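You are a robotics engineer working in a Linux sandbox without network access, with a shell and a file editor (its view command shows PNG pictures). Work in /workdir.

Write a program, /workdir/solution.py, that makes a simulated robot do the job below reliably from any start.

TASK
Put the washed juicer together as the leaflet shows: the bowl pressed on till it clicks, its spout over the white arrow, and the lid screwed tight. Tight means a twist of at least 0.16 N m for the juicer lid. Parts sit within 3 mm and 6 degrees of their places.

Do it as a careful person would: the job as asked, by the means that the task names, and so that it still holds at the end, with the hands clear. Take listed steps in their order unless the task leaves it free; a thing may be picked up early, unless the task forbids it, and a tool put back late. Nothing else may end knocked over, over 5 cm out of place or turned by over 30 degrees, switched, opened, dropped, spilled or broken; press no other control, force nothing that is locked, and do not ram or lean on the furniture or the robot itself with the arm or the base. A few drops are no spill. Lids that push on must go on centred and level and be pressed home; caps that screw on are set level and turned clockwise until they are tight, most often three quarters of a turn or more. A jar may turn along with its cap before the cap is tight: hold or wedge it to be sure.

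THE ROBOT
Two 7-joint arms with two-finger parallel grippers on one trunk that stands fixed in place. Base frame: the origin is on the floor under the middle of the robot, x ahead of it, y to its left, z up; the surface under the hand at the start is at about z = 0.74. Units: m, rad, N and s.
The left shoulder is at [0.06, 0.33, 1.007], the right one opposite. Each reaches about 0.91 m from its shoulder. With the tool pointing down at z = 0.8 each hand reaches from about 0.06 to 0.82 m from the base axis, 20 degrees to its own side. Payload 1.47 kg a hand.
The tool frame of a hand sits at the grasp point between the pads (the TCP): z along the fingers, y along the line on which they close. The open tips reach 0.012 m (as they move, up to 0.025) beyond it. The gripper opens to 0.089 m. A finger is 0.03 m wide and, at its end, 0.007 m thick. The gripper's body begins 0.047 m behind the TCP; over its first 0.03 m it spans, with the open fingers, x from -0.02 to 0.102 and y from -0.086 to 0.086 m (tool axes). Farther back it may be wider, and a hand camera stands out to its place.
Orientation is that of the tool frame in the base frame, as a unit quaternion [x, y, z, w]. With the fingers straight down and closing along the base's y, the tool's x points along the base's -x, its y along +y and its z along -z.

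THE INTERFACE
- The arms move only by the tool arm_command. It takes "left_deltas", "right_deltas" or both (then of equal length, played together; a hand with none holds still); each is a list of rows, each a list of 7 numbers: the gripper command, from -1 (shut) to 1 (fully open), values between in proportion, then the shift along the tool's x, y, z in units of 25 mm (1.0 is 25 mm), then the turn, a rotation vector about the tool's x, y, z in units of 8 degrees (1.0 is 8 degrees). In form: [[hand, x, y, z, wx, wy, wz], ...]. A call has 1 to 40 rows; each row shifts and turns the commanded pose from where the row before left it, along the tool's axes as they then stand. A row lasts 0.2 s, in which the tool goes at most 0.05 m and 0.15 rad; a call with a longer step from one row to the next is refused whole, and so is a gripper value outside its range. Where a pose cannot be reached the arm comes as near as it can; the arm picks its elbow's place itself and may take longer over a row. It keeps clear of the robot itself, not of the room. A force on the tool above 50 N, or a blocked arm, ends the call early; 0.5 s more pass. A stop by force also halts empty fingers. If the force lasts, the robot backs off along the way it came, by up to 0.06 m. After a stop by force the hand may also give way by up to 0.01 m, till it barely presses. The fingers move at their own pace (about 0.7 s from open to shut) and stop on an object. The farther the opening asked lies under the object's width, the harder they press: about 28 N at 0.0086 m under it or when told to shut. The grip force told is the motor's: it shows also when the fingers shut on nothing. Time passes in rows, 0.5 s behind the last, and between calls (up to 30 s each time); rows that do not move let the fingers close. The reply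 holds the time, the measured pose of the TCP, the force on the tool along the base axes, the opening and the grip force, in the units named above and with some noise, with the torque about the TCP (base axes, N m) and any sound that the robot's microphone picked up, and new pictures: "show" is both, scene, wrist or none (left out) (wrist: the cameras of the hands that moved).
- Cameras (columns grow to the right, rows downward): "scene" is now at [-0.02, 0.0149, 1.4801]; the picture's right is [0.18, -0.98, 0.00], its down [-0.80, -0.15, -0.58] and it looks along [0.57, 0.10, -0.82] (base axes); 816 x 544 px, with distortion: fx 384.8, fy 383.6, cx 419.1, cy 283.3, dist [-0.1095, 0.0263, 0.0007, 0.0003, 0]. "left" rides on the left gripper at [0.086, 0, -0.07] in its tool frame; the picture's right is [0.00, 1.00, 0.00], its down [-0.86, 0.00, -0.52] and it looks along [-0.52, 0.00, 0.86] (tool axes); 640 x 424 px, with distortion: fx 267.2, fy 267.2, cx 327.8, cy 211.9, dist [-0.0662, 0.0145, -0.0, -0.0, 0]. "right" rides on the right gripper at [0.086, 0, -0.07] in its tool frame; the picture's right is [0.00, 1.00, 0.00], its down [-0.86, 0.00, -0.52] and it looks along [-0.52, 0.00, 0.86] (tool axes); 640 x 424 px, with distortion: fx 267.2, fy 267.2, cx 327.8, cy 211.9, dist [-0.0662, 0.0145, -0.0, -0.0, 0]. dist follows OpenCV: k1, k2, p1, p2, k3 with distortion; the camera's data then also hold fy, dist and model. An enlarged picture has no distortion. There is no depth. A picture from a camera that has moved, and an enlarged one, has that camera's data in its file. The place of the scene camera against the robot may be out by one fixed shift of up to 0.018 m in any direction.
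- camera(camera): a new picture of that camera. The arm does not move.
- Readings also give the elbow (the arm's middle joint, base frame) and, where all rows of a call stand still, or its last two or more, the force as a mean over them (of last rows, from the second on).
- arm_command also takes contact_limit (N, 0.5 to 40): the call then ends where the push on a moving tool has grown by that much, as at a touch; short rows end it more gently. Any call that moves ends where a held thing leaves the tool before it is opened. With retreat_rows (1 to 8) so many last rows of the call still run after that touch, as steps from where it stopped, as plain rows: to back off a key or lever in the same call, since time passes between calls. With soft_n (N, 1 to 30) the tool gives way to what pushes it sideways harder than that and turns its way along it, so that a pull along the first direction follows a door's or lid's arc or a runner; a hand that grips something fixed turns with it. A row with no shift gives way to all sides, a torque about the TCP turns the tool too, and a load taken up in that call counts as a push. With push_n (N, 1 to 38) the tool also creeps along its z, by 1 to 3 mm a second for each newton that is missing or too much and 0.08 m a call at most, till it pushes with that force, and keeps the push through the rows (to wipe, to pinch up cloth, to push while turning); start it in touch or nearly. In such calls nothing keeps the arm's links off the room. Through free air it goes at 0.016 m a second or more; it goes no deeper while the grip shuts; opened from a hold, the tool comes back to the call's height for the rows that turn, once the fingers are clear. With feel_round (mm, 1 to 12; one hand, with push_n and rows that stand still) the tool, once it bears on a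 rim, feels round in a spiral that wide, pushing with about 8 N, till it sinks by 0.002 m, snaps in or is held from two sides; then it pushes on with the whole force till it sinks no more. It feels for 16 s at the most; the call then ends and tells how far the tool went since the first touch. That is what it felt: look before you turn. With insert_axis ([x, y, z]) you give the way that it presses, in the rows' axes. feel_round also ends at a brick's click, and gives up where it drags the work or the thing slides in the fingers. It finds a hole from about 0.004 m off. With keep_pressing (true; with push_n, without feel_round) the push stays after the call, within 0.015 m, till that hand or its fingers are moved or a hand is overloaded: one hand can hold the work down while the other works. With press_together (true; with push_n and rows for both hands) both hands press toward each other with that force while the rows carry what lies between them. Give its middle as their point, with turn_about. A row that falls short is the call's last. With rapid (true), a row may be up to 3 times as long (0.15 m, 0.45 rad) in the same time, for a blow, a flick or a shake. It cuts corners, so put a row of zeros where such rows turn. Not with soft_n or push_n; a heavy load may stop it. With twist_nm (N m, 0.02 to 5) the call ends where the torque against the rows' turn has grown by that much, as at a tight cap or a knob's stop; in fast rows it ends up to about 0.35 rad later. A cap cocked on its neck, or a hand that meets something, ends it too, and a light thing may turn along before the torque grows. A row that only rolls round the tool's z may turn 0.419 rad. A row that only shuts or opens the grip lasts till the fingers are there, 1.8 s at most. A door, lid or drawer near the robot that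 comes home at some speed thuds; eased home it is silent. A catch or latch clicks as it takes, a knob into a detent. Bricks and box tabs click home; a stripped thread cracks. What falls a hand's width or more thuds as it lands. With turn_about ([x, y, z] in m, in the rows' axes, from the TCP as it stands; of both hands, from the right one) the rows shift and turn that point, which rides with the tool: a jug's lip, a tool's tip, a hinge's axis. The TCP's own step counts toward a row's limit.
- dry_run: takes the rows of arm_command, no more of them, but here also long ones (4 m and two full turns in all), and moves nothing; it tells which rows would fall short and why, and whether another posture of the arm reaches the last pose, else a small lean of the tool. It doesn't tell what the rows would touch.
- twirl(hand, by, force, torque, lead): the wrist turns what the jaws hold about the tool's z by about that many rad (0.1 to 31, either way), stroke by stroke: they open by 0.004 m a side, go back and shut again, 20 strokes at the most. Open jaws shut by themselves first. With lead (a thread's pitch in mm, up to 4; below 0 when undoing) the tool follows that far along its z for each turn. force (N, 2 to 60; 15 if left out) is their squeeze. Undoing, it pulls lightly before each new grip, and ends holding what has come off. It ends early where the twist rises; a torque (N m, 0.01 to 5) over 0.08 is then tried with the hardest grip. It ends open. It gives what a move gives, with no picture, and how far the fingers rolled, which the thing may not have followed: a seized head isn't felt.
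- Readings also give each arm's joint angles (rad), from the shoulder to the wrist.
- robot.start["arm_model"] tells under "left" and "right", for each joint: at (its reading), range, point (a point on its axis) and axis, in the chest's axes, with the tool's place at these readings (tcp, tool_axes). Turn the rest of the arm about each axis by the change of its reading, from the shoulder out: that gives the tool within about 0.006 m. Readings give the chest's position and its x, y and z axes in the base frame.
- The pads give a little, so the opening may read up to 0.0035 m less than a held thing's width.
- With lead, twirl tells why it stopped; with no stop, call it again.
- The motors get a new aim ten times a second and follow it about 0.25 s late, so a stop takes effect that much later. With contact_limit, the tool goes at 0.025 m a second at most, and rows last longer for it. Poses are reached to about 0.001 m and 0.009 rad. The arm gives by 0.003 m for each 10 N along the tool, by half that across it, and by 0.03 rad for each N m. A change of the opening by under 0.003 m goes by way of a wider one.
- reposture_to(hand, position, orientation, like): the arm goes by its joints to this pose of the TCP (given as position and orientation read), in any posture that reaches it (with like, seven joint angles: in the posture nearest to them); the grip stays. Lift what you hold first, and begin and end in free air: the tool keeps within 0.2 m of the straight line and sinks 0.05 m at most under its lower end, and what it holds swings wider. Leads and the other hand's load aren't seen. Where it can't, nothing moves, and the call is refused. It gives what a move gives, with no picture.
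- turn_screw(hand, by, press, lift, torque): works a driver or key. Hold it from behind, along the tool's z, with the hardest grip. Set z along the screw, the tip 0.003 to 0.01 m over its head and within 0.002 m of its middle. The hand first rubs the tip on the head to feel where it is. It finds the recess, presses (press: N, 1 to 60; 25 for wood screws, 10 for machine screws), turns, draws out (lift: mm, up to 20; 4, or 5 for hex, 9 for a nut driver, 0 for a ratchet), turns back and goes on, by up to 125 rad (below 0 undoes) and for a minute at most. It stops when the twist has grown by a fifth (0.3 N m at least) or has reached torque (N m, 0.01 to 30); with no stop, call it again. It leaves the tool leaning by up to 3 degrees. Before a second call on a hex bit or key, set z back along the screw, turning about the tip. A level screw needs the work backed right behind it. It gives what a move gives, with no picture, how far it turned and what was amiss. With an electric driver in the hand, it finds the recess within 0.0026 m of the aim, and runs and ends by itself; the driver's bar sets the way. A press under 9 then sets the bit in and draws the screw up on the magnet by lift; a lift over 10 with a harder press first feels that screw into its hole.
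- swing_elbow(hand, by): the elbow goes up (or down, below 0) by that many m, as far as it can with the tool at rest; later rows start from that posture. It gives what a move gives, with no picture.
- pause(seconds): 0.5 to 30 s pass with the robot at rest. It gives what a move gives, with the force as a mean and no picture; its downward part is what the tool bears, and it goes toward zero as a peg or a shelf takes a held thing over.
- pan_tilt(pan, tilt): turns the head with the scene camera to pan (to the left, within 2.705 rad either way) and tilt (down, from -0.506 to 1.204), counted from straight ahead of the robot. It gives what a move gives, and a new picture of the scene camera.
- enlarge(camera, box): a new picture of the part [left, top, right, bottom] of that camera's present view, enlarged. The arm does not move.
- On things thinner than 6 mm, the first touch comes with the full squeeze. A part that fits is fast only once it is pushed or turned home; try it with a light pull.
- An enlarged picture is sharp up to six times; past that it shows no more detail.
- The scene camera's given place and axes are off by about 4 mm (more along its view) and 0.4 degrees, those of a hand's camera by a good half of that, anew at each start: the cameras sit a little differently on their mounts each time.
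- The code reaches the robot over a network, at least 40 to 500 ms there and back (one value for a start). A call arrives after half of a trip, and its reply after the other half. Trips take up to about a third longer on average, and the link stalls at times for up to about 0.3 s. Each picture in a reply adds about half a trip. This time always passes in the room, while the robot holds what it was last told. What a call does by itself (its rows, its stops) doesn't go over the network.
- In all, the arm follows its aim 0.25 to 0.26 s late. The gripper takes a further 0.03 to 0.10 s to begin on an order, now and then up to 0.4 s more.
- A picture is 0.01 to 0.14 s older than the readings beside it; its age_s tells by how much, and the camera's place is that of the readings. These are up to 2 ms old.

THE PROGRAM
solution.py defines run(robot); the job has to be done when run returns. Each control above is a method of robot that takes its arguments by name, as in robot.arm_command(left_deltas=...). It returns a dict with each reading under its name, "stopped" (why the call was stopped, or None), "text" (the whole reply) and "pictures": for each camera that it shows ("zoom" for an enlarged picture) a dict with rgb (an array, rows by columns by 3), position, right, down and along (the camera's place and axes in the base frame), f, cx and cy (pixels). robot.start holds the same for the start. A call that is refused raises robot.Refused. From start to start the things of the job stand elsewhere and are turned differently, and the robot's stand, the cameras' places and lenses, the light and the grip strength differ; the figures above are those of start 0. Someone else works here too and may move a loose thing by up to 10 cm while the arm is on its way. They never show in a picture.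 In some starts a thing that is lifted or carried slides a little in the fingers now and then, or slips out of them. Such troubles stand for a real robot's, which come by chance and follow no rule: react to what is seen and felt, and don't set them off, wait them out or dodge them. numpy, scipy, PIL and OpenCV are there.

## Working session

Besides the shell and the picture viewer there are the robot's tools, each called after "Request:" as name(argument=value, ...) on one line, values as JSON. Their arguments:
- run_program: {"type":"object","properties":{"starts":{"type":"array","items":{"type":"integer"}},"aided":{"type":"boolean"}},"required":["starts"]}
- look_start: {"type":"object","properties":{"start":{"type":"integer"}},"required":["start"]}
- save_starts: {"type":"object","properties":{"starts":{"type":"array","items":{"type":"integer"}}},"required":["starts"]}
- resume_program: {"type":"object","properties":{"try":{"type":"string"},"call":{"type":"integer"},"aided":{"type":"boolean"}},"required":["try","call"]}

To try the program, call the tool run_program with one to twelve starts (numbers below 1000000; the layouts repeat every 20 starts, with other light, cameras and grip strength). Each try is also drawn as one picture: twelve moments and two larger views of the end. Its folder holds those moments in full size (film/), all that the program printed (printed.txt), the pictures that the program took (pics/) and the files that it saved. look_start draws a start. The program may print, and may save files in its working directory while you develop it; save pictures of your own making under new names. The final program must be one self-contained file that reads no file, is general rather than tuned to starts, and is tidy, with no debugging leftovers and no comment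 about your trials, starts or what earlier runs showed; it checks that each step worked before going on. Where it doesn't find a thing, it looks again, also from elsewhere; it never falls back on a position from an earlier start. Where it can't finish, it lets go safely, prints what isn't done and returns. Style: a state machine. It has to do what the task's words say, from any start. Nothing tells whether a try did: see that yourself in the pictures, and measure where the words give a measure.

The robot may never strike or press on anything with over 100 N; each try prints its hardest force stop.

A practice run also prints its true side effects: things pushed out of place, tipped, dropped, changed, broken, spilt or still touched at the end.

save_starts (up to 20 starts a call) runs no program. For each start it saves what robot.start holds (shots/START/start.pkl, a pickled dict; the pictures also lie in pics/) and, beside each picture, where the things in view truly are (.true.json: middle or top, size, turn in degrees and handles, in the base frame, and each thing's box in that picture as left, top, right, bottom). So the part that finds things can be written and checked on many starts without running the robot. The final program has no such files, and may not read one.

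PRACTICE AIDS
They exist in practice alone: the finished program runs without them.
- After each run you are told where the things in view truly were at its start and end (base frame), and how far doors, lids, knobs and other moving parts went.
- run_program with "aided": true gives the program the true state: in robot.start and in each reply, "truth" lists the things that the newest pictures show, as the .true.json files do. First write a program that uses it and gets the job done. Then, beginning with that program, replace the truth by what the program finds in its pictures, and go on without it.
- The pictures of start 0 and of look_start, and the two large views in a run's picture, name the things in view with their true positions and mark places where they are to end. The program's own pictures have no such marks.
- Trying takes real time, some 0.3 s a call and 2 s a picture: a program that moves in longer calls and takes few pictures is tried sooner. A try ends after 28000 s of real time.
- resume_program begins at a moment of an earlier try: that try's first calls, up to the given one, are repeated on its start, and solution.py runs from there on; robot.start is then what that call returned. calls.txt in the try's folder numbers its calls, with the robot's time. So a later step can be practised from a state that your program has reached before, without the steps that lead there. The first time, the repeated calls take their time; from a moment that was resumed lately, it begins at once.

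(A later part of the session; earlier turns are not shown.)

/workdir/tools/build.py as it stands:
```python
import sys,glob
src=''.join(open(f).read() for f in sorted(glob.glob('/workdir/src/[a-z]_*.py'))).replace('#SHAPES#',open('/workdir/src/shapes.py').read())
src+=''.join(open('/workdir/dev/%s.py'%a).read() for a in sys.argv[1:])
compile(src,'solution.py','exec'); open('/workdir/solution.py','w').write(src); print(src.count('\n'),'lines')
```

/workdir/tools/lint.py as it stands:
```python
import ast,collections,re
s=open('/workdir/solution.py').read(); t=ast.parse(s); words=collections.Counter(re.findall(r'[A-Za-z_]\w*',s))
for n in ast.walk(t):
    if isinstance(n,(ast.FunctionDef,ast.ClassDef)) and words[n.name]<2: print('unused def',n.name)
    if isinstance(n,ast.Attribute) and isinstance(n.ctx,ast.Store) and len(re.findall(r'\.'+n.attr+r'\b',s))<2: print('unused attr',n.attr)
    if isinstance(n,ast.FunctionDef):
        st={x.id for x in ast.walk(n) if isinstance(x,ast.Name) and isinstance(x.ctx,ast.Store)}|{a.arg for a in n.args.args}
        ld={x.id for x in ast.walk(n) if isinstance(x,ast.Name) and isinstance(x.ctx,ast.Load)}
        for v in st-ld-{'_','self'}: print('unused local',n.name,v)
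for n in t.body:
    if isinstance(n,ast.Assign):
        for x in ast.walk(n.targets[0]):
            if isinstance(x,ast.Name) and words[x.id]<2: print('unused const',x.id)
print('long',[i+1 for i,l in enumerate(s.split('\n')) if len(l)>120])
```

```bash
cd /workdir; python3 tools/build.py && python3 tools/lint.py; sed -n 1,640p solution.py
```

```text
1706 lines
long []
"""Puts the juicer together: bowl, sieve, auger, lid and pusher go onto the motor in the leaflet's order.

Every part is a body of revolution whose outline is fitted to the pictures. A planner picks the hand, the grasp and
the way; the state machine Assembly fetches each part, lines it up by sight, seats it by touch and checks the result.
Poses are 4 x 4 matrices in the base frame: T is a tool's, X a part's, with its origin in the middle of its foot.
"""
import math
import re
from dataclasses import dataclass

import cv2
import numpy as np
from scipy.spatial import ConvexHull
from scipy.spatial.transform import Rotation

TABLE = 0.74
UP = np.array([0.0, 0.0, 1.0])
DOWN = np.diag([-1.0, 1.0, -1.0])
MM, DEG = 0.001, math.pi / 180
PAD = 15 * MM                   # from the TCP along the fingers to the middle of the shut pads


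# ---------------------------------------------------------------- geometry

def wrap(angle):
    return (angle + math.pi) % (2 * math.pi) - math.pi


def unit(v):
    return v / (np.linalg.norm(v, axis=-1, keepdims=True) + 1e-12)


def turn(vector):
    return cv2.Rodrigues(np.asarray(vector, float))[0]


def turn_vector(R):
    return Rotation.from_matrix(R).as_rotvec()


def rz(angle):
    return turn(angle * UP)


def level(angle):
    """The horizontal unit vector of this azimuth."""
    return np.array([math.cos(angle), math.sin(angle), 0.0])


def azimuth(v):
    return math.atan2(v[1], v[0])


def pose(position=(0, 0, 0), R=np.eye(3)):
    T = np.eye(4)
    T[:3, :3], T[:3, 3] = R, position
    return T


def moved(T, shift):
    return pose(T[:3, 3] + shift, T[:3, :3])


def turned(T, vector, about):
    R = turn(vector)
    return pose(about + R @ (T[:3, 3] - about), R @ T[:3, :3])


def inverse(T):
    return pose(-T[:3, :3].T @ T[:3, 3], T[:3, :3].T)


def place(T, points):
    """The points as the pose T carries them, or as each of an array of poses does."""
    return np.asarray(points) @ np.swapaxes(T[..., :3, :3], -1, -2) + (T[:3, 3] if T.ndim == 2 else T[..., None, :3, 3])


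def heading(T):
    """How far the y axis is turned about the vertical."""
    return np.arctan2(-T[..., 0, 1], T[..., 1, 1])


def tilt(X):
    return math.acos(np.clip(X[2, 2], -1, 1))


def righting(X):
    """The shortest turn that stands the z axis of X upright."""
    return unit(np.cross(X[:3, 2], UP)) * tilt(X)


def apart(A, B):
    return float(np.linalg.norm(A[:3, 3] - B[:3, 3]))


def swung_onto(A, B):
    """The pose on the axis of B that is least turned from A."""
    square = np.cross(A[:3, 2], B[:3, 2])
    angle = math.atan2(np.linalg.norm(square), A[:3, 2] @ B[:3, 2])
    return pose(B[:3, 3], turn(unit(square) * angle) @ A[:3, :3]) if angle < 3 else B


def displacement(shape, A, B):
    """How far the foot or the top of a body lies apart between two poses."""
    ends = np.outer([0, shape.height], UP)
    return float(np.linalg.norm(place(A, ends) - place(B, ends), axis=1).max())


# ---------------------------------------------------------------- shapes

class Shape:
    """A body of revolution. Each loop lists (r, z) corners in mm, anticlockwise, with one colour letter a face."""

    CELL = 0.5 * MM

    def __init__(self, *loops):
        self.loops = loops
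        corners = [np.array(c, float) * MM for c, _ in loops]
        self.start = np.vstack(corners)
        self.end = np.vstack([np.roll(c, -1, 0) for c in corners])
        self.colour = np.array([letter for _, letters in loops for letter in letters])
        first = np.cumsum([0] + [len(c) for c in corners])
        self.before = np.concatenate([np.roll(np.arange(a, b), 1) for a, b in zip(first, first[1:])])
        along = unit(self.end - self.start)
        self.normal = along[:, ::-1] * [1, -1]
        self.bend = np.arctan2(-(along * self.normal[self.before]).sum(1), (along * along[self.before]).sum(1))
        self.radius, self.height = self.start.max(0)
        opaque, whole = np.zeros((2, 640, 200), np.uint8)
        for c, (_, letters) in zip(corners, loops):
            for image in (whole,) if CLEAR in letters else (whole, opaque):
                cv2.fillPoly(image, [np.round(c / self.CELL).astype(np.int32)], 1)
        self.solid = cv2.erode(opaque, np.ones((3, 3), np.uint8))
        self.outside = cv2.distanceTransform(1 - whole, cv2.DIST_L2, 5) * self.CELL
        self.hull = self.start[ConvexHull(self.start).vertices]
        self.cage = np.array([r * level(a) + z * UP for r, z in self.hull for a in np.arange(0, 360, 15) * DEG])
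        self.middle = self.height / 2 * UP

    def rest_tilts(self):
        """The tilts at which the body can lie on a table, upright first."""
        sides = np.roll(self.hull, -1, 0) - self.hull
        tilts = [math.atan2(dz, dr) for dr, dz in sides if dz > 0 and math.hypot(dr, dz) > 20 * MM]
        return [0.0] + tilts + [math.pi] * bool(self.hull[self.hull[:, 1] == self.height, 0].max() > 15 * MM)

    def resting(self, spot, lean=0.0, toward=0.0):
        """Its pose on the table, the middle over the spot and the axis tilted toward that azimuth."""
        R = rz(toward) @ turn([0, lean, 0])
        return pose([*(spot[:2] - R[:2] @ self.middle), TABLE - (self.cage @ R[2]).min()], R)

    def distance(self, points):
        """How far points, given in the body's frame, lie outside it."""
        cells = np.stack([np.hypot(points[..., 0], points[..., 1]), points[..., 2]], -1) / self.CELL
        near = np.clip(np.round(cells), 0, np.array(self.outside.shape[::-1]) - 1).astype(int)
        beyond = (cells - near) * self.CELL
        over, under = beyond.max(-1).clip(0), beyond.min(-1).clip(None, 0)
        return np.hypot(self.outside[near[..., 1], near[..., 0]] + over, under)

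    def carrying(self, other, height):
        """This body with another one on its axis, the other's foot at that height."""
        return Shape(*self.loops, *[([(r, z + height / MM) for r, z in c], letters) for c, letters in other.loops])

    def hidden(self, points, eye):
        """Which of the points the body hides from the eye; both are given in its frame."""
        if not len(points):
            return np.zeros(0, bool)
        reach = np.arange(2 * MM, 0.11, 1.2 * MM, dtype=np.float32)[:, None, None]
        rays = points.astype(np.float32) + reach * unit(eye - points).astype(np.float32)
        r, z = np.hypot(rays[..., 0], rays[..., 1]) / self.CELL, rays[..., 2] / self.CELL
        return cv2.remap(self.solid, r, z, cv2.INTER_NEAREST).any(0)

    def seen_from(self, eye, spacing):
        """Contour points with their tangents, and surface points with colours and areas, as seen from the eye."""
        far, side = math.hypot(eye[0], eye[1]), azimuth(eye)

        def facing(face, phi):
            n, corner = self.normal[face], self.start[face]
            return n[:, 0] * (far * np.cos(phi) - corner[:, 0]) + n[:, 1] * (eye[2] - corner[:, 1])

        def spun(rz_, phi):
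            return np.c_[rz_[:, 0] * np.cos(phi + side), rz_[:, 0] * np.sin(phi + side), rz_[:, 1]]

        def spread(counts):
            counts = np.ceil(counts).astype(int)
            face = np.repeat(np.arange(len(counts)), counts)
            return face, (np.arange(len(face)) - np.repeat(np.cumsum(counts) - counts, counts) + 0.5) / counts[face]

        face, t = spread(2 * math.pi * self.start[:, 0] / spacing)
        phi, other = 2 * math.pi * t, self.before[face]
        a, b = facing(face, phi) > 0, facing(other, phi) > 0
        crease = (abs(self.bend[face]) > 35 * DEG) | (self.colour[face] != self.colour[other])
        keep = ((a != b) & (self.bend[face] > 0)) | (crease & (a | b))
        keep &= (self.colour[face] != UNSEEN) | (self.colour[other] != UNSEEN)
        points = [spun(self.start[face], phi)[keep]]
        tangents = [spun(np.tile([1.0, 0.0], (len(phi), 1)), phi + math.pi / 2)[keep]]

        span = self.end - self.start
        length = np.linalg.norm(span, axis=1)
        outer = (self.normal[:, 0] > 0.05) & (self.colour != UNSEEN)
        slope = self.normal[:, 1] / np.where(outer, self.normal[:, 0], 1)
        graze = (self.start[:, 0] - slope * (eye[2] - self.start[:, 1])) / (far + 1e-9)
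        face, t = spread(length / spacing * (outer & (abs(graze) < 1)))
        for sign in (-1, 1):
            phi = sign * np.arccos(graze[face])
            points.append(spun(self.start[face] + t[:, None] * span[face], phi))
            tangents.append(spun(unit(span[face]), phi))
        points, tangents = np.vstack(points), np.vstack(tangents)
        shown = ~self.hidden(points, eye)

        area = length * math.pi * (self.start[:, 0] + self.end[:, 0]) * (self.colour != UNSEEN)
        face, t = spread(area / (1.5 * spacing) ** 2)
        phi = np.arange(len(face)) * 2.39996
        skin = spun(self.start[face] + t[:, None] * span[face], phi)
        weight = np.maximum(facing(face, phi), 0) / np.linalg.norm(eye - skin, axis=1)
        front = np.flatnonzero(weight > 0.1)
        front = front[~self.hidden(skin[front], eye)]
        return points[shown], tangents[shown], skin[front], self.colour[face[front]], weight[front]


RED, ORANGE, GREY, BLACK, WHITE, CREAM, CLEAR, UNSEEN = 'rogkwmc-'

MOTOR = Shape(([(0, 0), (61.5, 0), (62.7, 5), (61.4, 30), (58, 62), (55.4, 78), (52.3, 85), (24, 85), (23.6, 91),
                (22, 93), (6, 93), (5.7, 124), (0, 125)], '-rrrrrrkkkgg-'))
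BOWL = Shape(([(48, 0), (52.5, 5.5), (53, 64), (50, 64), (49.5, 13), (24, 13)], '-cc-c-'),
             ([(9, 13), (13, 13), (13, 18.5), (9, 18.5)], '-kk-'))
SIEVE = Shape(([(14, 0), (30.3, 0), (32.4, 7.3), (44.6, 45.7), (45.2, 50), (49, 50), (49, 63), (45.5, 63), (41, 45.7),
                (28.9, 7.4), (28.2, 3.2), (13.8, 3)], 'oogooooogooo'))
AUGER = Shape(([(0, 0), (19.5, 0), (22.7, 5), (28, 30), (26.5, 34), (19, 43), (8, 47), (8, 64), (6, 66), (0, 66)],
               'kkkkkkkkk-'))
LID = Shape(([(55, 0), (57.8, 0), (57.7, 23.4), (54.2, 27.5), (26, 30.5), (22.4, 34.5), (22.5, 85), (20.5, 85),
              (20, 22), (55, 18)], 'rrrrrrrrrr'))
PUSHER = Shape(([(0, 0), (16, 0), (17.8, 2), (18, 50), (24, 50), (24, 63), (21, 66), (0, 66)], 'wwwwwww-'))
BOWL_SEAT = 0.085

# ---------------------------------------------------------------- pictures

def ramp(values, none, full):
    return np.clip((values - none) / (full - none), 0, 1)


def blurred(image, sigma):
    return cv2.GaussianBlur(image, (0, 0), sigma)


def lookup(image, uv):
    if not uv.size:
        return np.zeros(uv.shape[:-1] + image.shape[2:])
    flat = np.asarray(uv, np.float32).reshape(-1, uv.shape[-2], 2)
    return cv2.remap(image, flat, None, cv2.INTER_LINEAR).reshape(uv.shape[:-1] + image.shape[2:])


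def camera_pose(picture):
    return pose(picture['position'], np.array([picture[k] for k in ('right', 'down', 'along')]).T)


class View:
    """A picture with its camera, and the maps of colours and of edge directions that are made from it."""

    def __init__(self, picture, correction=np.eye(4), covers=()):
        self.given = camera_pose(picture)
        self.T = self.given @ correction
        self.focal = np.array([picture['f'], picture.get('fy', picture['f'])])
        self.centre = np.array([picture['cx'], picture['cy']])
        self.distortion = picture.get('dist', [0] * 5)
        rgb = blurred(picture['rgb'].astype(np.float32), 0.8)
        self.size = np.array(rgb.shape[1::-1])
        self.open = np.zeros(rgb.shape[:2], np.float32)
        self.open[3:-3, 3:-3] = 1
        for corners in covers:
            outline = cv2.convexHull(self.project(corners).astype(np.float32))
            cv2.fillConvexPoly(self.open, np.round(outline).astype(np.int32), 0)
        self.map_colours(rgb)
        self.map_edges(rgb)

    def map_colours(self, rgb):
        """Colours are judged against the green table, which shows the light's strength and cast."""
        r, g, b = np.moveaxis(np.log(rgb + 10), 2, 0)
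        light, green, warm = (r + g + b) / 3, g - (r + b) / 2, (r - b) / 2
        table = green > 0.7 * np.percentile(green, 90)
        table &= light >= np.percentile(light[table], 40)
        self.light, warm, green = (light - np.median(light[table]), warm - np.median(warm[table]),
                                   green - np.median(green[table]))
        grey = ramp(green, -0.025, -0.06) * ramp(green, -0.32, -0.24) * ramp(abs(warm), 0.24, 0.14)
        self.colours = {
            RED: ramp(green, -0.25, -0.4) * ramp(warm, 0.15, 0.3),
            ORANGE: ramp(warm, 0.15, 0.3) * ramp(green, -0.42, -0.3) * ramp(green, 0.16, 0.08),
            BLACK: ramp(self.light, -0.4, -0.8) * ramp(green, 0.02, -0.03) * ramp(warm, 0.3, 0.2),
            WHITE: ramp(self.light, -0.5, -0.1) * grey,
            CREAM: ramp(self.light, -0.5, -0.1) * grey * ramp(warm, -0.12, -0.01),
            CLEAR: ramp(self.light, -0.8, -0.5) * grey,
            GREY: ramp(green, 0.03, -0.03) * ramp(green, -0.4, -0.3)}
        self.table = ramp(green, -0.07, -0.04) * ramp(abs(warm), 0.2, 0.15)

    def map_edges(self, rgb):
        """Each pixel holds (cos, sin) of twice the edge's direction; faint and strong edges count alike."""
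        mix = np.array([[0.33, 0.33, 0.33], [-1.25, 2.5, -1.25], [0.6, 0, -0.6]], np.float32)
        channels = rgb @ mix.T
        gx, gy = (cv2.Sobel(channels, cv2.CV_32F, *d, scale=1 / 8) for d in ((1, 0), (0, 1)))
        tensor = np.dstack([(gx * gx - gy * gy).sum(2), 2 * (gx * gy).sum(2)])
        strongest = cv2.dilate(np.linalg.norm(tensor, axis=2), np.ones((5, 5), np.uint8))
        faint = (0.012 * blurred(channels[..., 0], 3) + 1.0) ** 2
        self.edges = {0: tensor * (self.open / (strongest + faint))[..., None]}

    def edge_map(self, width):
        """The edge map widened to about that many pixels."""
        sigma = min((0, 1.5, 3, 6), key=lambda s: abs(s + 1 - width))
        if sigma not in self.edges:
            self.edges[sigma] = blurred(self.edges[0], sigma) * math.hypot(1, sigma) ** 0.75
        return self.edges[sigma]

    def project(self, points, T=None):
        local = place(inverse(self.T if T is None else T), points)
        xy = np.clip(local[..., :2] / np.maximum(local[..., 2:], 1e-3), -3, 3)
        x, y = xy[..., 0], xy[..., 1]
        k1, k2, p1, p2, k3 = self.distortion
        r2 = x * x + y * y
        k = 1 + r2 * (k1 + r2 * (k2 + r2 * k3))
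        return self.centre + self.focal * np.stack([x * k + 2 * p1 * x * y + p2 * (r2 + 2 * x * x),
                                                    y * k + 2 * p2 * x * y + p1 * (r2 + 2 * y * y)], -1)


# ---------------------------------------------------------------- fitting shapes to pictures

@dataclass
class Match:
    X: np.ndarray
    edges: float = 0.0
    colour: float = 0.0

    @property
    def score(self):
        return self.edges + 0.5 * self.colour


class Outline:
    """A shape at a pose as one view shows it, and how that moves in the picture under small twists."""

    def __init__(self, view, shape, X, others=(), spacing=None):
< truncated lines 339-352 >
...front = in_sight(points), in_sight(skin)
        self.share = keep.sum() / max(len(keep), 1)
        self.points, self.skin, self.colour, self.weight = points[keep], skin[front], colour[front], weight[front]
        self.uv = view.project(self.points)
        self.normal = unit(view.project(self.points + 1e-4 * tangents[keep]) - self.uv)[:, ::-1] * [1, -1]
        self.twice = np.c_[self.normal[:, 0] ** 2 - self.normal[:, 1] ** 2, 2 * self.normal.prod(1)]
        self.usable = keep.sum() >= 12 and front.sum() >= 3

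    def flow(self, points, twists):
        """Picture motion of the points for each twist (shift, turn about the pivot): twists x points x 2."""
        motion = twists[:, None, :3] + np.cross(twists[:, None, 3:], points - self.pivot)
        return (self.view.project(points + 0.01 * motion) - self.view.project(points)) / 0.01

    def agreement(self, twists, amounts, width):
        """Edge and colour agreement, each up to 1, for each row of amounts of the twists."""
        def spots(points):
            return self.view.project(points) + np.tensordot(amounts, self.flow(points, twists), 1)
        edges = (lookup(self.view.edge_map(width), spots(self.points)) * self.twice).sum(2)
        uv, colour = spots(self.skin), 0
        for letter in set(self.colour):
            these = self.colour == letter
            colour = colour + lookup(self.view.colours[letter], uv[:, these]) @ self.weight[these]
        return np.clip(edges, 0, 1).mean(1), colour / self.weight.sum()

    def pull(self, twists, width):
        """Weighted equations that draw each contour point along its normal to the edge nearby."""
        steps = np.linspace(-2.5, 2.5, 21)[:, None] * width
        found = (lookup(self.view.edges[0], self.uv + steps[..., None] * self.normal) * self.twice).sum(2)
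        votes = np.maximum(found, 0) ** 3 * np.exp(-0.5 * (steps / width) ** 2)
        total = votes.sum(0) * width / 4
        weight = np.sqrt(total / (total + 0.2))
        offset = (votes * steps).sum(0) / (votes.sum(0) + 1e-9)
        return (self.flow(self.points, twists) * self.normal).sum(2).T * weight[:, None], offset * weight

    def twisted(self, X, twist):
        return moved(turned(X, twist[3:], self.pivot), twist[:3])


def freedoms(shift=(0, 0, 0), turns=(0, 0, 0), axes=np.eye(3)):
    """Twists of one standard deviation along and about the given axes."""
    rows = [np.r_[s * a, 0, 0, 0] for s, a in zip(shift, axes.T) if s]
    return np.array(rows + [np.r_[0, 0, 0, t * a] for t, a in zip(turns, axes.T) if t])


def fit(view, shape, X, twists, others=(), rounds=3, polish=True):
    """The pose near X that suits the picture best: a shrinking random search, then least squares on the edges."""
    random = np.random.default_rng(0)
    total, spread = np.zeros(len(twists)), np.eye(len(twists))
    for _ in range(rounds):
        outline = Outline(view, shape, X, others, (shape.radius + shape.height) / 20)
        if not outline.usable:
            return Match(X)
        motion = np.tensordot(spread, outline.flow(outline.points, twists), 1)
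        width = 0.25 * np.linalg.norm((motion * outline.normal).sum(2), axis=0).mean()
        amounts = random.standard_normal((200 * len(twists), len(twists))) @ spread
        amounts[0] = 0
        edges, colour = outline.agreement(twists, amounts, width)
        best = amounts[np.argsort(-edges - 0.5 * colour + 0.004 * ((total + amounts) ** 2).sum(1))[:12]]
        total, X = total + best[0], outline.twisted(X, best[0] @ twists)
        scatter = (best - best[0]).T @ (best - best[0]) / len(best)
        spread = np.linalg.cholesky(0.7 * scatter + 0.04 * spread.T @ spread).T
    for width in (2.5, 2, 1.5, 1.5) if polish else ():
        outline = Outline(view, shape, X, others)
        if not outline.usable:
            return Match(X)
        A, b = outline.pull(twists, width)
        step = np.linalg.solve(A.T @ A + 8 * np.eye(len(twists)), A.T @ b - 8 * total)
        total, X = total + step, outline.twisted(X, step @ twists)
    return judged(view, shape, X, others, 1 if polish else 3)


def judged(view, shape, X, others=(), width=1):
    outline = Outline(view, shape, X, others)
    if not outline.usable:
        return Match(X)
    edges, colour = outline.agreement(np.zeros((1, 6)), np.zeros((1, 1)), width)
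    trust = min(1, outline.share / 0.4)
    return Match(X, float(edges[0]) * trust, float(colour[0]) * trust)


def gripper_covers(T, width):
    """Convex corner sets that hold the fingers, their links and the palm of a hand at T."""
    def slab(z, x, inner, outer):
        return [(sx * x, y, z) for sx in (-1, 1) for y in (inner, outer)]
    half, tip = width / 2, tip_reach(width)
    finger = slab(tip, 0.014, half - 0.0005, half + 0.007) + slab(tip - 0.044, 0.016, half - 0.0005, half + 0.013)
    link = slab(tip - 0.042, 0.015, half + 0.002, half + 0.019) + slab(-0.062, 0.018, half / 2, 0.036 + 0.7 * half)
    palm = slab(-0.052, 0.028, -0.075, 0.075) + slab(-0.075, 0.045, -0.075, 0.075)
    return [place(T, np.array(c) * [1, side, 1]) for c in (finger, link) for side in (-1, 1)] + [place(T, palm)]


def tip_reach(width):
    """How far the finger tips lie beyond the TCP at this opening."""
    return float(np.interp(width, (0.02, 0.048, 0.07, 0.089), (0.025, 0.023, 0.018, 0.012)))


# ---------------------------------------------------------------- finding things

PLAN_CELL = 4 * MM
PLAN = np.stack(np.meshgrid(np.arange(0.2, 1.1, PLAN_CELL), np.arange(-0.7, 0.7, PLAN_CELL), [TABLE],
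                            indexing='ij'), -1)[:, :, 0]


def overhead(view, image, height=0.0):
    """The image as it falls on the plan of the table, or on a plane that high above it."""
    return lookup(np.float32(image), view.project(PLAN + height * UP))


def plan_value(cells, points):
    """What a map of the plan holds under each of the points."""
    index = np.clip(np.round((points - PLAN[0, 0])[..., :2] / PLAN_CELL).astype(int), 0, np.array(cells.shape) - 1)
    return cells[index[..., 0], index[..., 1]]


def uncovered(view, things):
    """A mask of the pixels that show neither the hand nor one of the things."""
    free = view.open.copy()
    for shape, X in things:
        outline = cv2.convexHull(view.project(place(X, shape.cage)).astype(np.float32))
        cv2.fillConvexPoly(free, np.round(outline).astype(np.int32), 0)
    return free


def gap_to(centres, radii, things):
    gaps = [(shape.distance(place(inverse(X), centres)) - radii).min(-1) for shape, X in things]
    return np.min(gaps + [np.ones(centres.shape[:-2])], 0)


def blobs(view, shape, colour, others, area, count=7):
    """Places in the area where a patch of that colour and of the shape's size stands out."""
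    seen = overhead(view, view.colours[colour] * uncovered(view, others), shape.height / 2)
    size = shape.radius / PLAN_CELL
    strength = blurred(seen, 0.6 * size) - blurred(seen, 1.5 * size)
    peaks = (strength >= cv2.dilate(strength, np.ones((7, 7), np.uint8))) & (strength > 0.02) & area
    return PLAN[peaks][np.argsort(-strength[peaks])[:count]]


def best_of(matches):
    return max(matches, key=lambda match: match.score, default=Match(np.eye(4)))


def find_standing(view, shape, spots, others):
    twists = freedoms((12 * MM, 12 * MM, 2 * MM))
    return [fit(view, shape, shape.resting(spot), twists, others) for spot in spots]


def find_fallen(view, shape, spots, others):
    """Looks for a thing that lies at one of the spots, or leans there against one of the others."""
    def guesses(leans):
        return [shape.resting(spot, lean, toward) for spot in spots for lean in leans
                for toward in np.arange(0, 360, 360 if lean == math.pi else 30) * DEG]

    def best(guessed, twists, rounds, count):
        rough = sorted((fit(view, shape, X, twists(X), others, rounds, False) for X in guessed), key=lambda m: -m.score)
        return [follow_up(view, shape, match.X, others, 3 * MM) for match in rough[:count]]

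    def propped(X, within):
        return gap_to(place(X, shape.cage), 0, others) < within and place(X, shape.cage)[:, 2].min() < TABLE + 0.012

    lying = best(guesses(shape.rest_tilts()[1:]), lambda X: freedoms((10 * MM, 10 * MM, 0), (0, 0, 15 * DEG)), 2, 6)
    leaning = best([X for X in guesses((30 * DEG, 60 * DEG)) if propped(X, 0.015)],
                   lambda X: tumbling(X, 10 * MM, MM, 12 * DEG), 3, 4)
    return lying + [match for match in leaning if propped(match.X, 8 * MM)]


def find_on_top(view, shape, stack, seat):
    """Looks for a thing that has come to lie in or on the stack."""
    body, motor = stack[0]
    guesses = [pose(motor[:3, 3] + height * UP) for height in (seat, seat + 8 * MM, seat + 18 * MM)]
    for lean in (20, 45, 70, 95):
        for toward in np.arange(0, 360, 45) * DEG:
            X = shape.resting(motor[:3, 3], lean * DEG, toward)
            while body.distance(place(inverse(motor) @ X, shape.cage)).min() < MM or X[2, 3] < TABLE + seat:
                X = moved(X, 4 * MM * UP)
            guesses.append(X)
    rough = sorted((fit(view, shape, X, tumbling(X, 8 * MM, 6 * MM, 9 * DEG), stack, 3, False) for X in guesses),
                   key=lambda m: -m.score)
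    return [follow_up(view, shape, X, stack, 3 * MM) for X in guesses[:3] + [m.X for m in rough[:5]]]


def tumbling(X, sideways, upward, lean):
    return np.vstack([freedoms((sideways, sideways, upward)), freedoms(turns=(lean, lean, 0), axes=X[:3, :3])])


def follow_up(view, shape, X, others, doubt):
    """Fits a thing that should be within about that far of X."""
    if tilt(X) < 3 * DEG and X[2, 3] < TABLE + 8 * MM:
        X = pose([*X[:2, 3], TABLE], turn(righting(X)) @ X[:3, :3])
        return fit(view, shape, X, freedoms((doubt, doubt, 0.5 * MM)), others)
    return fit(view, shape, X, tumbling(X, doubt, 2 * MM, 4 * DEG), others)


def follow_in_hand(view, shape, X, T, by_wall, doubt=1.0):
    """Fits a thing that the hand at T holds. It can slide between the pads and turn about them; held by its wall,
    it can sag as well."""
    give, sag, gain = (1.2 * MM, 3 * DEG, 1.0) if by_wall else (0.4 * MM, 2 * DEG, 1.1)
    twists = doubt * freedoms((2 * MM, give, 2 * MM), (sag, 3 * DEG, 0), T[:3, :3])
    twists[:, :3] += np.cross(twists[:, 3:], place(X, shape.middle) - place(T, PAD * UP))
    before, after = judged(view, shape, X), fit(view, shape, X, twists)
    return after if after.edges > gain * before.edges else before


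def on_motor(*corners):
    """Points on the motor's side, from (sideways, height) in mm."""
    return np.array([np.interp(z, (30, 62, 78), (61.4, 58, 55.4)) * level(y / 58) + z * UP for y, z in corners]) * MM


def tube(*rings):
    """Points round a bent tube, from rings of (x, z, radius) in mm and the dip of its course in degrees."""
    circle = np.array([(0, math.cos(a), math.sin(a)) for a in np.arange(0, 360, 30) * DEG])
    return np.vstack([(x, 0, z) + r * circle @ turn([0, dip * DEG, 0]).T for x, z, r, dip in rings]) * MM


ARROW = [on_motor((0, 77), (-11, 61), (11, 61)), on_motor((-4, 61), (4, 61), (4, 50), (-4, 50))]
NOZZLES = [tube((52, 23.5, 8, 0), (77, 21.5, 8, 7), (91, 11, 8, 44)),
           np.array([(x, y, z) for x in (-9, 9) for y in (53.5, 75) for z in (18, 34.5)]) * MM]


def turn_to_marks(view, image, X, marks, angles, others=(), belief=1.0):
    """The turn of X about its axis that lays the convex marks on patches that stand out in the image,
    and the share of their outlines that is seen there. Belief weighs the angles beforehand."""
    scores, spins, free = np.zeros(len(angles)), np.array([rz(angle).T for angle in angles]), uncovered(view, others)
    for mark in marks:
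        outlines = []
        for corners in view.project(place(X, mark @ spins)).astype(np.float32):
            corners = cv2.convexHull(corners)[:, 0] @ [1, 1j]
            corners = np.r_[corners, corners[0]]
            along = np.r_[0, np.cumsum(abs(np.diff(corners)))]
            outlines.append(np.interp(np.arange(48) / 48 * along[-1], along, corners))
        outlines = np.array(outlines)
        uv = np.dstack([outlines.real, outlines.imag])
        out = 2 * unit(np.roll(uv, -1, 1) - np.roll(uv, 1, 1))[..., ::-1] * [1, -1]
        contrast = np.clip(lookup(image, uv - out) - lookup(image, uv + out), -0.5, 1)
        scores += (contrast * lookup(free, uv - out) * lookup(free, uv + out)).mean(1) / len(marks)
    best = np.argmax(scores * belief)
    offsets = wrap(angles - angles[best])
    weights = np.maximum(scores - 0.6 * scores[best], 0) * (abs(offsets) < 6 * DEG)
    return angles[best] + offsets @ weights / (weights.sum() + 1e-9), float(scores[best])


def arrow_turn(view, X):
    toward = azimuth(place(inverse(X), view.T[:3, 3]))
    return turn_to_marks(view, 1.5 * view.colours[WHITE], X, ARROW, toward + np.arange(-70, 70, 0.5) * DEG)


def spout_turn(view, X, others=(), doubt=math.inf):
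    """How far the bowl's spout is turned from the x axis of X, where it should be within about that doubt."""
    angles = np.arange(-180, 180) * DEG
    angles = angles[abs(angles) < 2 * doubt]
    return turn_to_marks(view, -4 * view.light, X, NOZZLES, angles, others, np.exp(-0.5 * (angles / doubt) ** 2))


def calibrate(views, X):
    """From one hand camera's views of the motor: its true mount, the motor's pose, and the worst view's score."""
    matches = [fit(view, MOTOR, X, freedoms((12 * MM, 12 * MM, 3 * MM)), rounds=4) for view in views]
    spread = np.array([2.5 * MM] * 3 + [0.003] * 3 + [0.05] * 2 + [0.2 * MM])
    guess = np.zeros(9)
    for width in (None, None, 2, 1.5, 1.5, 1.2):
        normal, right = np.diag(spread ** -2), -guess * spread ** -2
        correction, motor = pose(guess[:3], turn(guess[3:6])), moved(X, guess[6:])
        for view, match in zip(views, matches):
            view.T = view.given @ correction
            outline = Outline(view, MOTOR, motor)
            if width and outline.usable:
                A, b = outline.pull(np.eye(6) * MM, width)
                A, b = A / MM / 3, b / 3
            else:
                A = np.eye(3, 6) / (0.5 * MM)
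                b = A[:, :3] @ (place(view.T @ inverse(view.given) @ match.X, MOTOR.middle) - outline.pivot)
            shift, spin = A[:, :3], A[:, 3:] + np.cross(outline.pivot - view.T[:3, 3], A[:, :3])
            J = np.c_[-shift @ view.T[:3, :3], -spin @ view.T[:3, :3], shift]
            normal, right = normal + J.T @ J, right + J.T @ b
        guess = guess + np.linalg.solve(normal, right)
    return correction, motor, min(judged(view, MOTOR, motor).edges for view in views)


# ---------------------------------------------------------------- the arms

ROW_SHIFT, ROW_TURN = 25 * MM, 8 * DEG


class Trouble(Exception):
    """A step did not work as it should."""


class Arm:
    """One arm with its hand and camera: what it can reach, and the moves that the states ask of it."""

    REACH, ROLL = 0.6487, 2.7
    HOME = [-0.78, -0.2, 0.0, 2.0, 0.0, 1.36, 0.0]
```

```bash
cd /workdir; cat src/d_arms.py; cat src/e_planning.py | head -150
```

```text
# ---------------------------------------------------------------- the arms

ROW_SHIFT, ROW_TURN = 25 * MM, 8 * DEG


class Trouble(Exception):
    """A step did not work as it should."""


class Arm:
    """One arm with its hand and camera: what it can reach, and the moves that the states ask of it."""

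    REACH, ROLL = 0.6487, 2.7
    HOME = [-0.78, -0.2, 0.0, 2.0, 0.0, 1.36, 0.0]

    def __init__(self, robot, side, sounds):
        sign = 1 if side == 'left' else -1
        self.robot, self.side, self.sounds = robot, side, sounds
        self.shoulder = np.array([0.06, sign * 0.33, 1.007])
        self.rest = pose((0.36, sign * 0.62, 1.06), rz(math.pi + sign * 0.77) @ DOWN)
        self.command, self.holding, self.parked, self.correction = 1.0, None, False, None
        self.note(robot.start)
        self.mount = inverse(self.T) @ camera_pose(robot.start['pictures'][side])

    def note(self, reply):
        self.T = pose(reply[f'{self.side}_position'], Rotation.from_quat(reply[f'{self.side}_orientation']).as_matrix())
        self.aim, self.width = self.T, reply[f'{self.side}_grip_width']
        self.force, self.torque = (np.array(reply[f'{self.side}_{name}']) for name in ('force', 'wrist_torque'))
        for line in reply['text'].splitlines():
            if line.startswith('heard'):
                self.sounds += re.findall('snap|pop', line)

    # The next five methods take one pose or an array of poses.

    def wrist(self, T):
        z = T[..., :3, 2]
        flange = T[..., :3, 3] - 0.247 * z
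        inward = self.shoulder - flange
        return flange + 0.076 * unit(inward - (inward * z).sum(-1, keepdims=True) * z)

    def spare(self, T):
        """How much reach is left."""
        return self.REACH - np.linalg.norm(self.wrist(T) - self.shoulder, axis=-1)

    def wrist_low(self, T):
        """The height of the wrist's underside, should the arm bend it downward."""
        return T[..., 2, 3] - 0.247 * T[..., 2, 2] - 0.076 * np.hypot(T[..., 0, 2], T[..., 1, 2]) - 0.058

    def bearing(self, T):
        out = T[..., :3, 3] - 0.247 * T[..., :3, 2] - self.shoulder
        return np.arctan2(out[..., 1], out[..., 0])

    def roll(self, T):
        """How far the last joint is turned from its middle."""
        return wrap(heading(T) - self.bearing(T) - math.pi)

    def within_reach(self, T):
        for _ in range(20):
            if self.spare(T) > 5.5 * MM:
                break
            T = moved(T, (self.spare(T) - 6 * MM) * level(self.bearing(T)))
        return T

    def route(self, A, B, height):
        """Poses from A up to that height, across and down to B, turning the way round that the last joint allows."""
        height = max(height, min(A[2, 3], B[2, 3]))
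        corners = [A, *(moved(T, max(0, height - T[2, 3]) * UP) for T in (A, B)), B]
        path = []
        for U, V in zip(corners, corners[1:]):
            shift, swing = V[:3, 3] - U[:3, 3], self.roll(V) + self.bearing(V) - self.roll(U) - self.bearing(U)
            first, last = (rz(-heading(T)) @ T[:3, :3] for T in (U, V))
            lean = turn_vector(last @ first.T)
            steps = math.ceil(max(np.linalg.norm(shift) / 0.03, (abs(swing) + np.linalg.norm(lean)) / 0.14) - 1e-6)
            path += [self.within_reach(pose(U[:3, 3] + t * shift, rz(heading(U) + t * swing) @ turn(t * lean) @ first))
                     for t in np.linspace(0, 1, steps + 1)[1:]]
        return path or [B]

    def rows_along(self, path, stride, swing):
        rows = []
        for A, B in zip([self.aim, *path], path):
            step = inverse(A) @ B
            shift, spin = step[:3, 3], turn_vector(step[:3, :3])
            count = max(1, math.ceil(max(np.linalg.norm(shift) / stride, np.linalg.norm(spin) / swing)))
            shift, spin = shift / count, spin / count
            rows += [[*turn(-spin * i) @ shift / ROW_SHIFT, *spin / ROW_TURN] for i in range(count)]
        return rows

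    def deltas(self, rows):
        return {f'{self.side}_deltas': [[self.command, *map(float, row)] for row in rows]}

    def can_follow(self, path):
        every = math.ceil(len(path) / 39)
        rows = self.rows_along(path[::-every][::-1], math.inf, math.inf)
        try:
            return 'fall short' not in self.robot.dry_run(**self.deltas(rows))['text']
        except self.robot.Refused:
            return False

    def play(self, rows, **options):
        """Plays the rows. Returns whether the touch or twist asked for in the options ended them."""
        self.parked = False
        for first in range(0, len(rows), 40):
            reply = self.robot.arm_command(**self.deltas(rows[first:first + 40]), **options)
            self.note(reply)
            stopped = reply['stopped'] or ''
            if self.holding and ('left the tool' in stopped or self.width < 0.4 * self.holding):
                self.holding = None
                raise Trouble('the part slipped out of the fingers')
            if stopped and 'asked' not in stopped and 'feel_round' not in options:
                raise Trouble(stopped)
            if stopped:
                return True
        return False

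    def travel(self, path, stride, swing, **options):
        """Plays the path. Rows count from the commanded pose, round which the measured one scatters."""
        stopped = self.play(self.rows_along(path, stride, swing), **options)
        if not stopped and apart(self.T, path[-1]) < 2.5 * MM:
            self.aim = moved(self.T, 0.7 * (path[-1] - self.T)[:3, 3])
        return stopped

    def follow(self, path, stride=0.045):
        self.travel(path, stride, 0.145)
        if apart(self.T, path[-1]) > 0.02 or self.T[:3, 0] @ path[-1][:3, 0] < math.cos(8 * DEG):
            raise Trouble('the arm fell short')

    def feel(self, T, force, **options):
        """Goes slowly to the pose; returns whether something touched was in the way."""
        return self.travel([T], 4 * MM, 0.04, contact_limit=force, **options)

    def twist(self, angle, step, about, still=0, **options):
        """Turns about the vertical through that point. A soft tool finds a centre close by on its own."""
        axis, count = self.T[2, :3], max(1, math.ceil(abs(angle) / step))
        centre = place(inverse(self.T), [*about[:2], self.T[2, 3]])
        if 'soft_n' not in options or np.linalg.norm(centre) > 3 * MM:
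            options['turn_about'] = centre.tolist()
        if 'push_n' in options:
            options['insert_axis'] = (-axis).tolist()
        return self.play([[0, 0, 0, *axis * angle / count / ROW_TURN]] * count + [[0] * 6] * still, **options)

    def press(self, force, rows, **options):
        self.play([[0] * 6] * rows, push_n=force, insert_axis=(-self.T[2, :3]).tolist(), **options)

    def room_to_turn(self, sign, about, roll):
        """How far it can turn that way about the vertical through the point, the last joint staying within roll."""
        for angle in np.arange(0, 2 * math.pi, 2 * DEG):
            T = turned(self.T, sign * (angle + 2 * DEG) * UP, about)
            if self.spare(T) < 3 * MM or sign * self.roll(T) > roll:
                return angle
        return 0.0

    def set_opening(self, width):
        """The fingers go to this opening during the next rows."""
        self.command = float(np.clip(width / 0.0445 - 1, -1, 1))

    def move_fingers(self, width, **options):
        self.holding = None
        self.set_opening(width)
        self.play([[0] * 6] * (3 if options else 1), **options)

    def park(self):
        if self.parked:
            return
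        if self.T[2, 3] < 1.0 or self.T[0, 3] > 0.45 or tilt(self.T) < 175 * DEG:
            self.travel(self.route(self.T, self.rest, self.rest[2, 3]), 0.045, 0.145)
        self.note(self.robot.reposture_to(hand=self.side, position=self.rest[:3, 3].tolist(), like=self.HOME,
                                          orientation=Rotation.from_matrix(self.rest[:3, :3]).as_quat().tolist()))
        self.parked = True

    def look(self):
        picture = self.robot.camera(camera=self.side)['pictures'][self.side]
        self.T = camera_pose(picture) @ inverse(self.mount)
        correction = np.eye(4) if self.correction is None else self.correction
        return View(picture, correction, gripper_covers(self.T, self.width))

    def spheres(self, T, width):
        """Centres and radii of spheres that hold the hand and the forearm, for an array of poses."""
        half, tip = width / 2, tip_reach(width)
        hand = [(0.086, 0, -0.07, 0.028), (0.06, 0, -0.105, 0.018), (0, 0, -0.15, 0.045), (0, 0, -0.19, 0.05),
                (0, 0, -0.24, 0.055)]
        for s in (-1, 1):
            hand += [(0, s * y, z, r) for y, z, r in (
                (0.025, -0.075, 0.03), (0.012, -0.1, 0.046), (0.05 + half / 2, -0.07, 0.016),
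                (half + 0.026, -0.045, 0.018), (half + 0.014, -0.02, 0.017))]
            hand += [(x, s * (half + out), z, r) for x in (-0.01, 0.01)
                     for out, z, r in ((0.004, tip - 0.005, 0.005), (0.007, tip - 0.022, 0.008))]
        hand, wrist = np.array(hand), self.wrist(T)[..., None, :]
        forearm = wrist + np.arange(0, 0.4, 0.12)[:, None] * (self.shoulder + 0.1 * UP - wrist)
        return np.concatenate([place(T, hand[:, :3]), forearm], -2), np.r_[hand[:, 3], [0.06] * forearm.shape[-2]]


# ---------------------------------------------------------------- the parts, and plans to move them

@dataclass(frozen=True)
class Grip:
    """A way to hold a part: across its axis, or by its wall at that radius. The tips reach down to lowest."""
    lowest: float
    width: float
    opening: float
    leans: tuple
    radius: float = 0.0

    def poses(self):
        """Each lean of the tool against the part's axis, with the tool's pose in the part's frame."""
        for lean in sorted({sign * degrees * DEG for degrees in self.leans for sign in (-1, 1)}):
            R = turn([0, lean, 0]) @ DOWN
            height = self.lowest + 9 * MM * max(math.cos(lean), 0) + 15 * MM * abs(math.sin(lean))
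            for y in sorted({-self.radius, self.radius}):
                yield lean, pose(np.array([0, y, height]) - PAD * R[:, 2], R)


class EndGrip(Grip):
    """A way to hold a lying part from end to end, for where there is no room at its side."""

    def poses(self):
        for roll in (-90 * DEG, 90 * DEG):
            yield 90 * DEG, pose((-9 * MM, 0, self.width / 2), turn([0, 90 * DEG, 0]) @ rz(roll))


@dataclass(eq=False)
class Part:
    name: str
    shape: Shape
    colour: str
    edges: float                # the share of its outline that a clear picture shows
    tint: float                 # the least share of its surface that shows its colour
    seat: float = 0.0           # its foot's height over the table once it is in place
    slack: float = 0.0          # how much higher it may stand before it is pressed or turned home
    steepest: float = 0.0       # the largest lean of the tool with which it can be put in
    rocks: float = 0.0          # the tilt from which it safely rocks back upright
    grips: tuple = ()           # the first one serves to put it in
    X: np.ndarray = None
    tried: tuple = ()           # the tool's poses in the grasps tried so far, each with the cost of trying it again
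    missed_at: tuple = ()       # places where it seemed to be, but a hand did not get it

    def shown(self, match, share=0.6):
        return match.edges > share * self.edges and match.colour > 0.15


def juicer_parts():
    """The loose parts in the leaflet's order."""
    steep, from_below, endwise = (45, 60, 75, 90), (105, 120, 135, 150), EndGrip(0.0, 0.066, 0.086, ())
    return [
        Part('bowl', BOWL, CLEAR, 0.35, 0.25, BOWL_SEAT, 8 * MM, 20 * DEG, 30 * DEG,
             (Grip(0.043, 0.005, 0.034, (0, 10, 20), 0.051), Grip(0.049, 0.005, 0.034, (30, *steep), 0.051))),
        Part('sieve', SIEVE, ORANGE, 0.55, 0.45, 0.099, 3 * MM, 15 * DEG, 20 * DEG,
             (Grip(0.053, 0.007, 0.03, (0, 8, 15), 0.046), Grip(0.05, 0.007, 0.03, (25, 35, 45, 55, 70), 0.046),
              Grip(0.0, 0.068, 0.089, from_below))),
        Part('auger', AUGER, BLACK, 0.4, 0.55, 0.1045, 24 * MM, 30 * DEG, 15 * DEG,
             (Grip(0.049, 0.016, 0.045, (0, 10, 20, 30, *steep)), Grip(0.049, 0.016, 0.03, (15, 30, *steep, 105, 120)),
              Grip(0.016, 0.054, 0.072, (*steep, *from_below)), endwise)),
        Part('lid', LID, RED, 0.55, 0.45, 0.14, 8.5 * MM, 20 * DEG, 30 * DEG,
             (Grip(0.046, 0.045, 0.072, (0, 7, 14, 20, 30, *steep)),)),
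        Part('pusher', PUSHER, CREAM, 0.5, 0.45, 0.1745, 8 * MM, 30 * DEG, 8 * DEG,
             (Grip(0.051, 0.048, 0.074, (0, 10, 20, 30, *steep)), Grip(0.015, 0.036, 0.062, (90, *from_below)),
              endwise))]


@dataclass
class Plan:
    cost: float
    arm: Arm
    grip: Grip
    grasp: np.ndarray           # the tool's pose in the part's frame
    goal: np.ndarray            # the part's pose at the end
    seating: bool


FINGERTIPS = Grip(0.012, 0.0, 0.0, (0, 15, 30, 45))
SPINS = np.array([pose(R=rz(angle)) for angle in np.arange(0, 360, 15) * DEG])
NOZZLE = Shape(([(0, 0), (12, 0), (12, 42), (0, 42)], 'kkk-'))
NOZZLE_POSES = [pose((0.052, 0, 0.019), turn([0, 90 * DEG, 0])), pose((0, 0.036, 0.026), turn([-90 * DEG, 0, 0]))]


class Table:
    """What a view from the head shows of the table: the leaflets along its back, clutter, and free places."""

    def __init__(self, view, motor, things, earlier):
        def cleaned(cells):
            return cv2.morphologyEx(np.uint8(cells), cv2.MORPH_OPEN, np.ones((3, 3), np.uint8)) > 0

        def distance_from(cells):
            return cv2.distanceTransform(np.uint8(~cells), cv2.DIST_L2, 5) * PLAN_CELL

        x, light = PLAN[..., 0], overhead(view, view.light)
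        green, shown = overhead(view, view.table) > 0.5, overhead(view, view.open) > 0.5
        bare = cleaned(green & (light > -0.7))
        hidden = distance_from(shown & (overhead(view, uncovered(view, things)) < 0.5)) < 0.01
        aside = abs(PLAN[0, :, 1] - motor[1, 3])
        foot = float(np.percentile((x * bare).max(0)[aside < 0.12], 60)) - 6 * MM
        self.leaflet = max(foot, earlier.leaflet if earlier else motor[0, 3] + 2 * MOTOR.radius)
        if earlier:
            self.edge, self.front, self.backdrop = earlier.edge, earlier.front, earlier.backdrop
        else:
            self.backdrop = distance_from(~cleaned(green & shown) & (x > self.leaflet))
            self.front = min(X[0, 3] for _, X in things)
            brightening = np.median((np.roll(light, -2, 0) - light)[:, aside < 0.25], axis=1)
            self.edge = float(x[np.argmax(brightening * (x[:, 0] < self.front)), 0])
        self.clutter = distance_from(cleaned((distance_from(~shown) > 0.01) & ~hidden & ~green & (x > self.front)))
        self.free = distance_from(~(bare | hidden) | (x > self.leaflet)) * (x > self.front)

    def holds(self, spots):
        """Which of the spots lie on the table, in front of the leaflets or between them."""
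        x = spots[..., 0]
        return (x > self.edge) & ((x < self.leaflet) | (plan_value(self.backdrop, spots) > 0.015))

    def gap(self, centres, radii, things):
        """The least distance of the spheres from the things and from the leaflets, which lean back."""
        x, z = centres[..., 0], centres[..., 2] - TABLE
        gap = np.max([0.93 * (self.leaflet + 0.4 * z - x), z - 0.27, plan_value(self.backdrop, centres) - 0.01], 0)
        return np.minimum((gap - radii).min(-1), gap_to(centres, radii, things))

    def clutter_gap(self, centres, radii):
        above = np.maximum(centres[..., 2] - TABLE - 0.045, 0)
        return (np.hypot(plan_value(self.clutter, centres), above) - radii).min(-1)

    def places(self, radius, near, things):
        """Well spread places for a thing of that radius that are clear of the others, the nearest first."""
        chosen, free = [], PLAN[self.free > radius + 0.012]
        free = free[gap_to(free[:, None] + np.outer([0.01, 0.04], UP), radius, things) > 0.02]
        for spot in free[np.argsort(np.linalg.norm(free - near, axis=1))]:
            if len(chosen) < 14 and all(np.linalg.norm(spot - other) > 0.05 for other in chosen):
                chosen.append(spot)
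        return chosen


def backed(T, back, up=0.0):
    """The poses drawn back along the tool and raised."""
    T = T.copy()
    T[..., :3, 3] += up * UP - back * T[..., :3, 2]
    return T


class Planner:
    """Chooses the hand and the grasp for one part, and where to take it."""

    def __init__(self, table, part, things, stack):
        self.table, self.part, self.things, self.stack = table, part, things, stack
        self.motor, self.load = stack[0][1][:3, 3], np.vstack([part.shape.cage] + NOZZLES * (part.shape is BOWL))
        self.top = max(place(X, shape.cage)[:, 2].max() for shape, X in things + stack)
```

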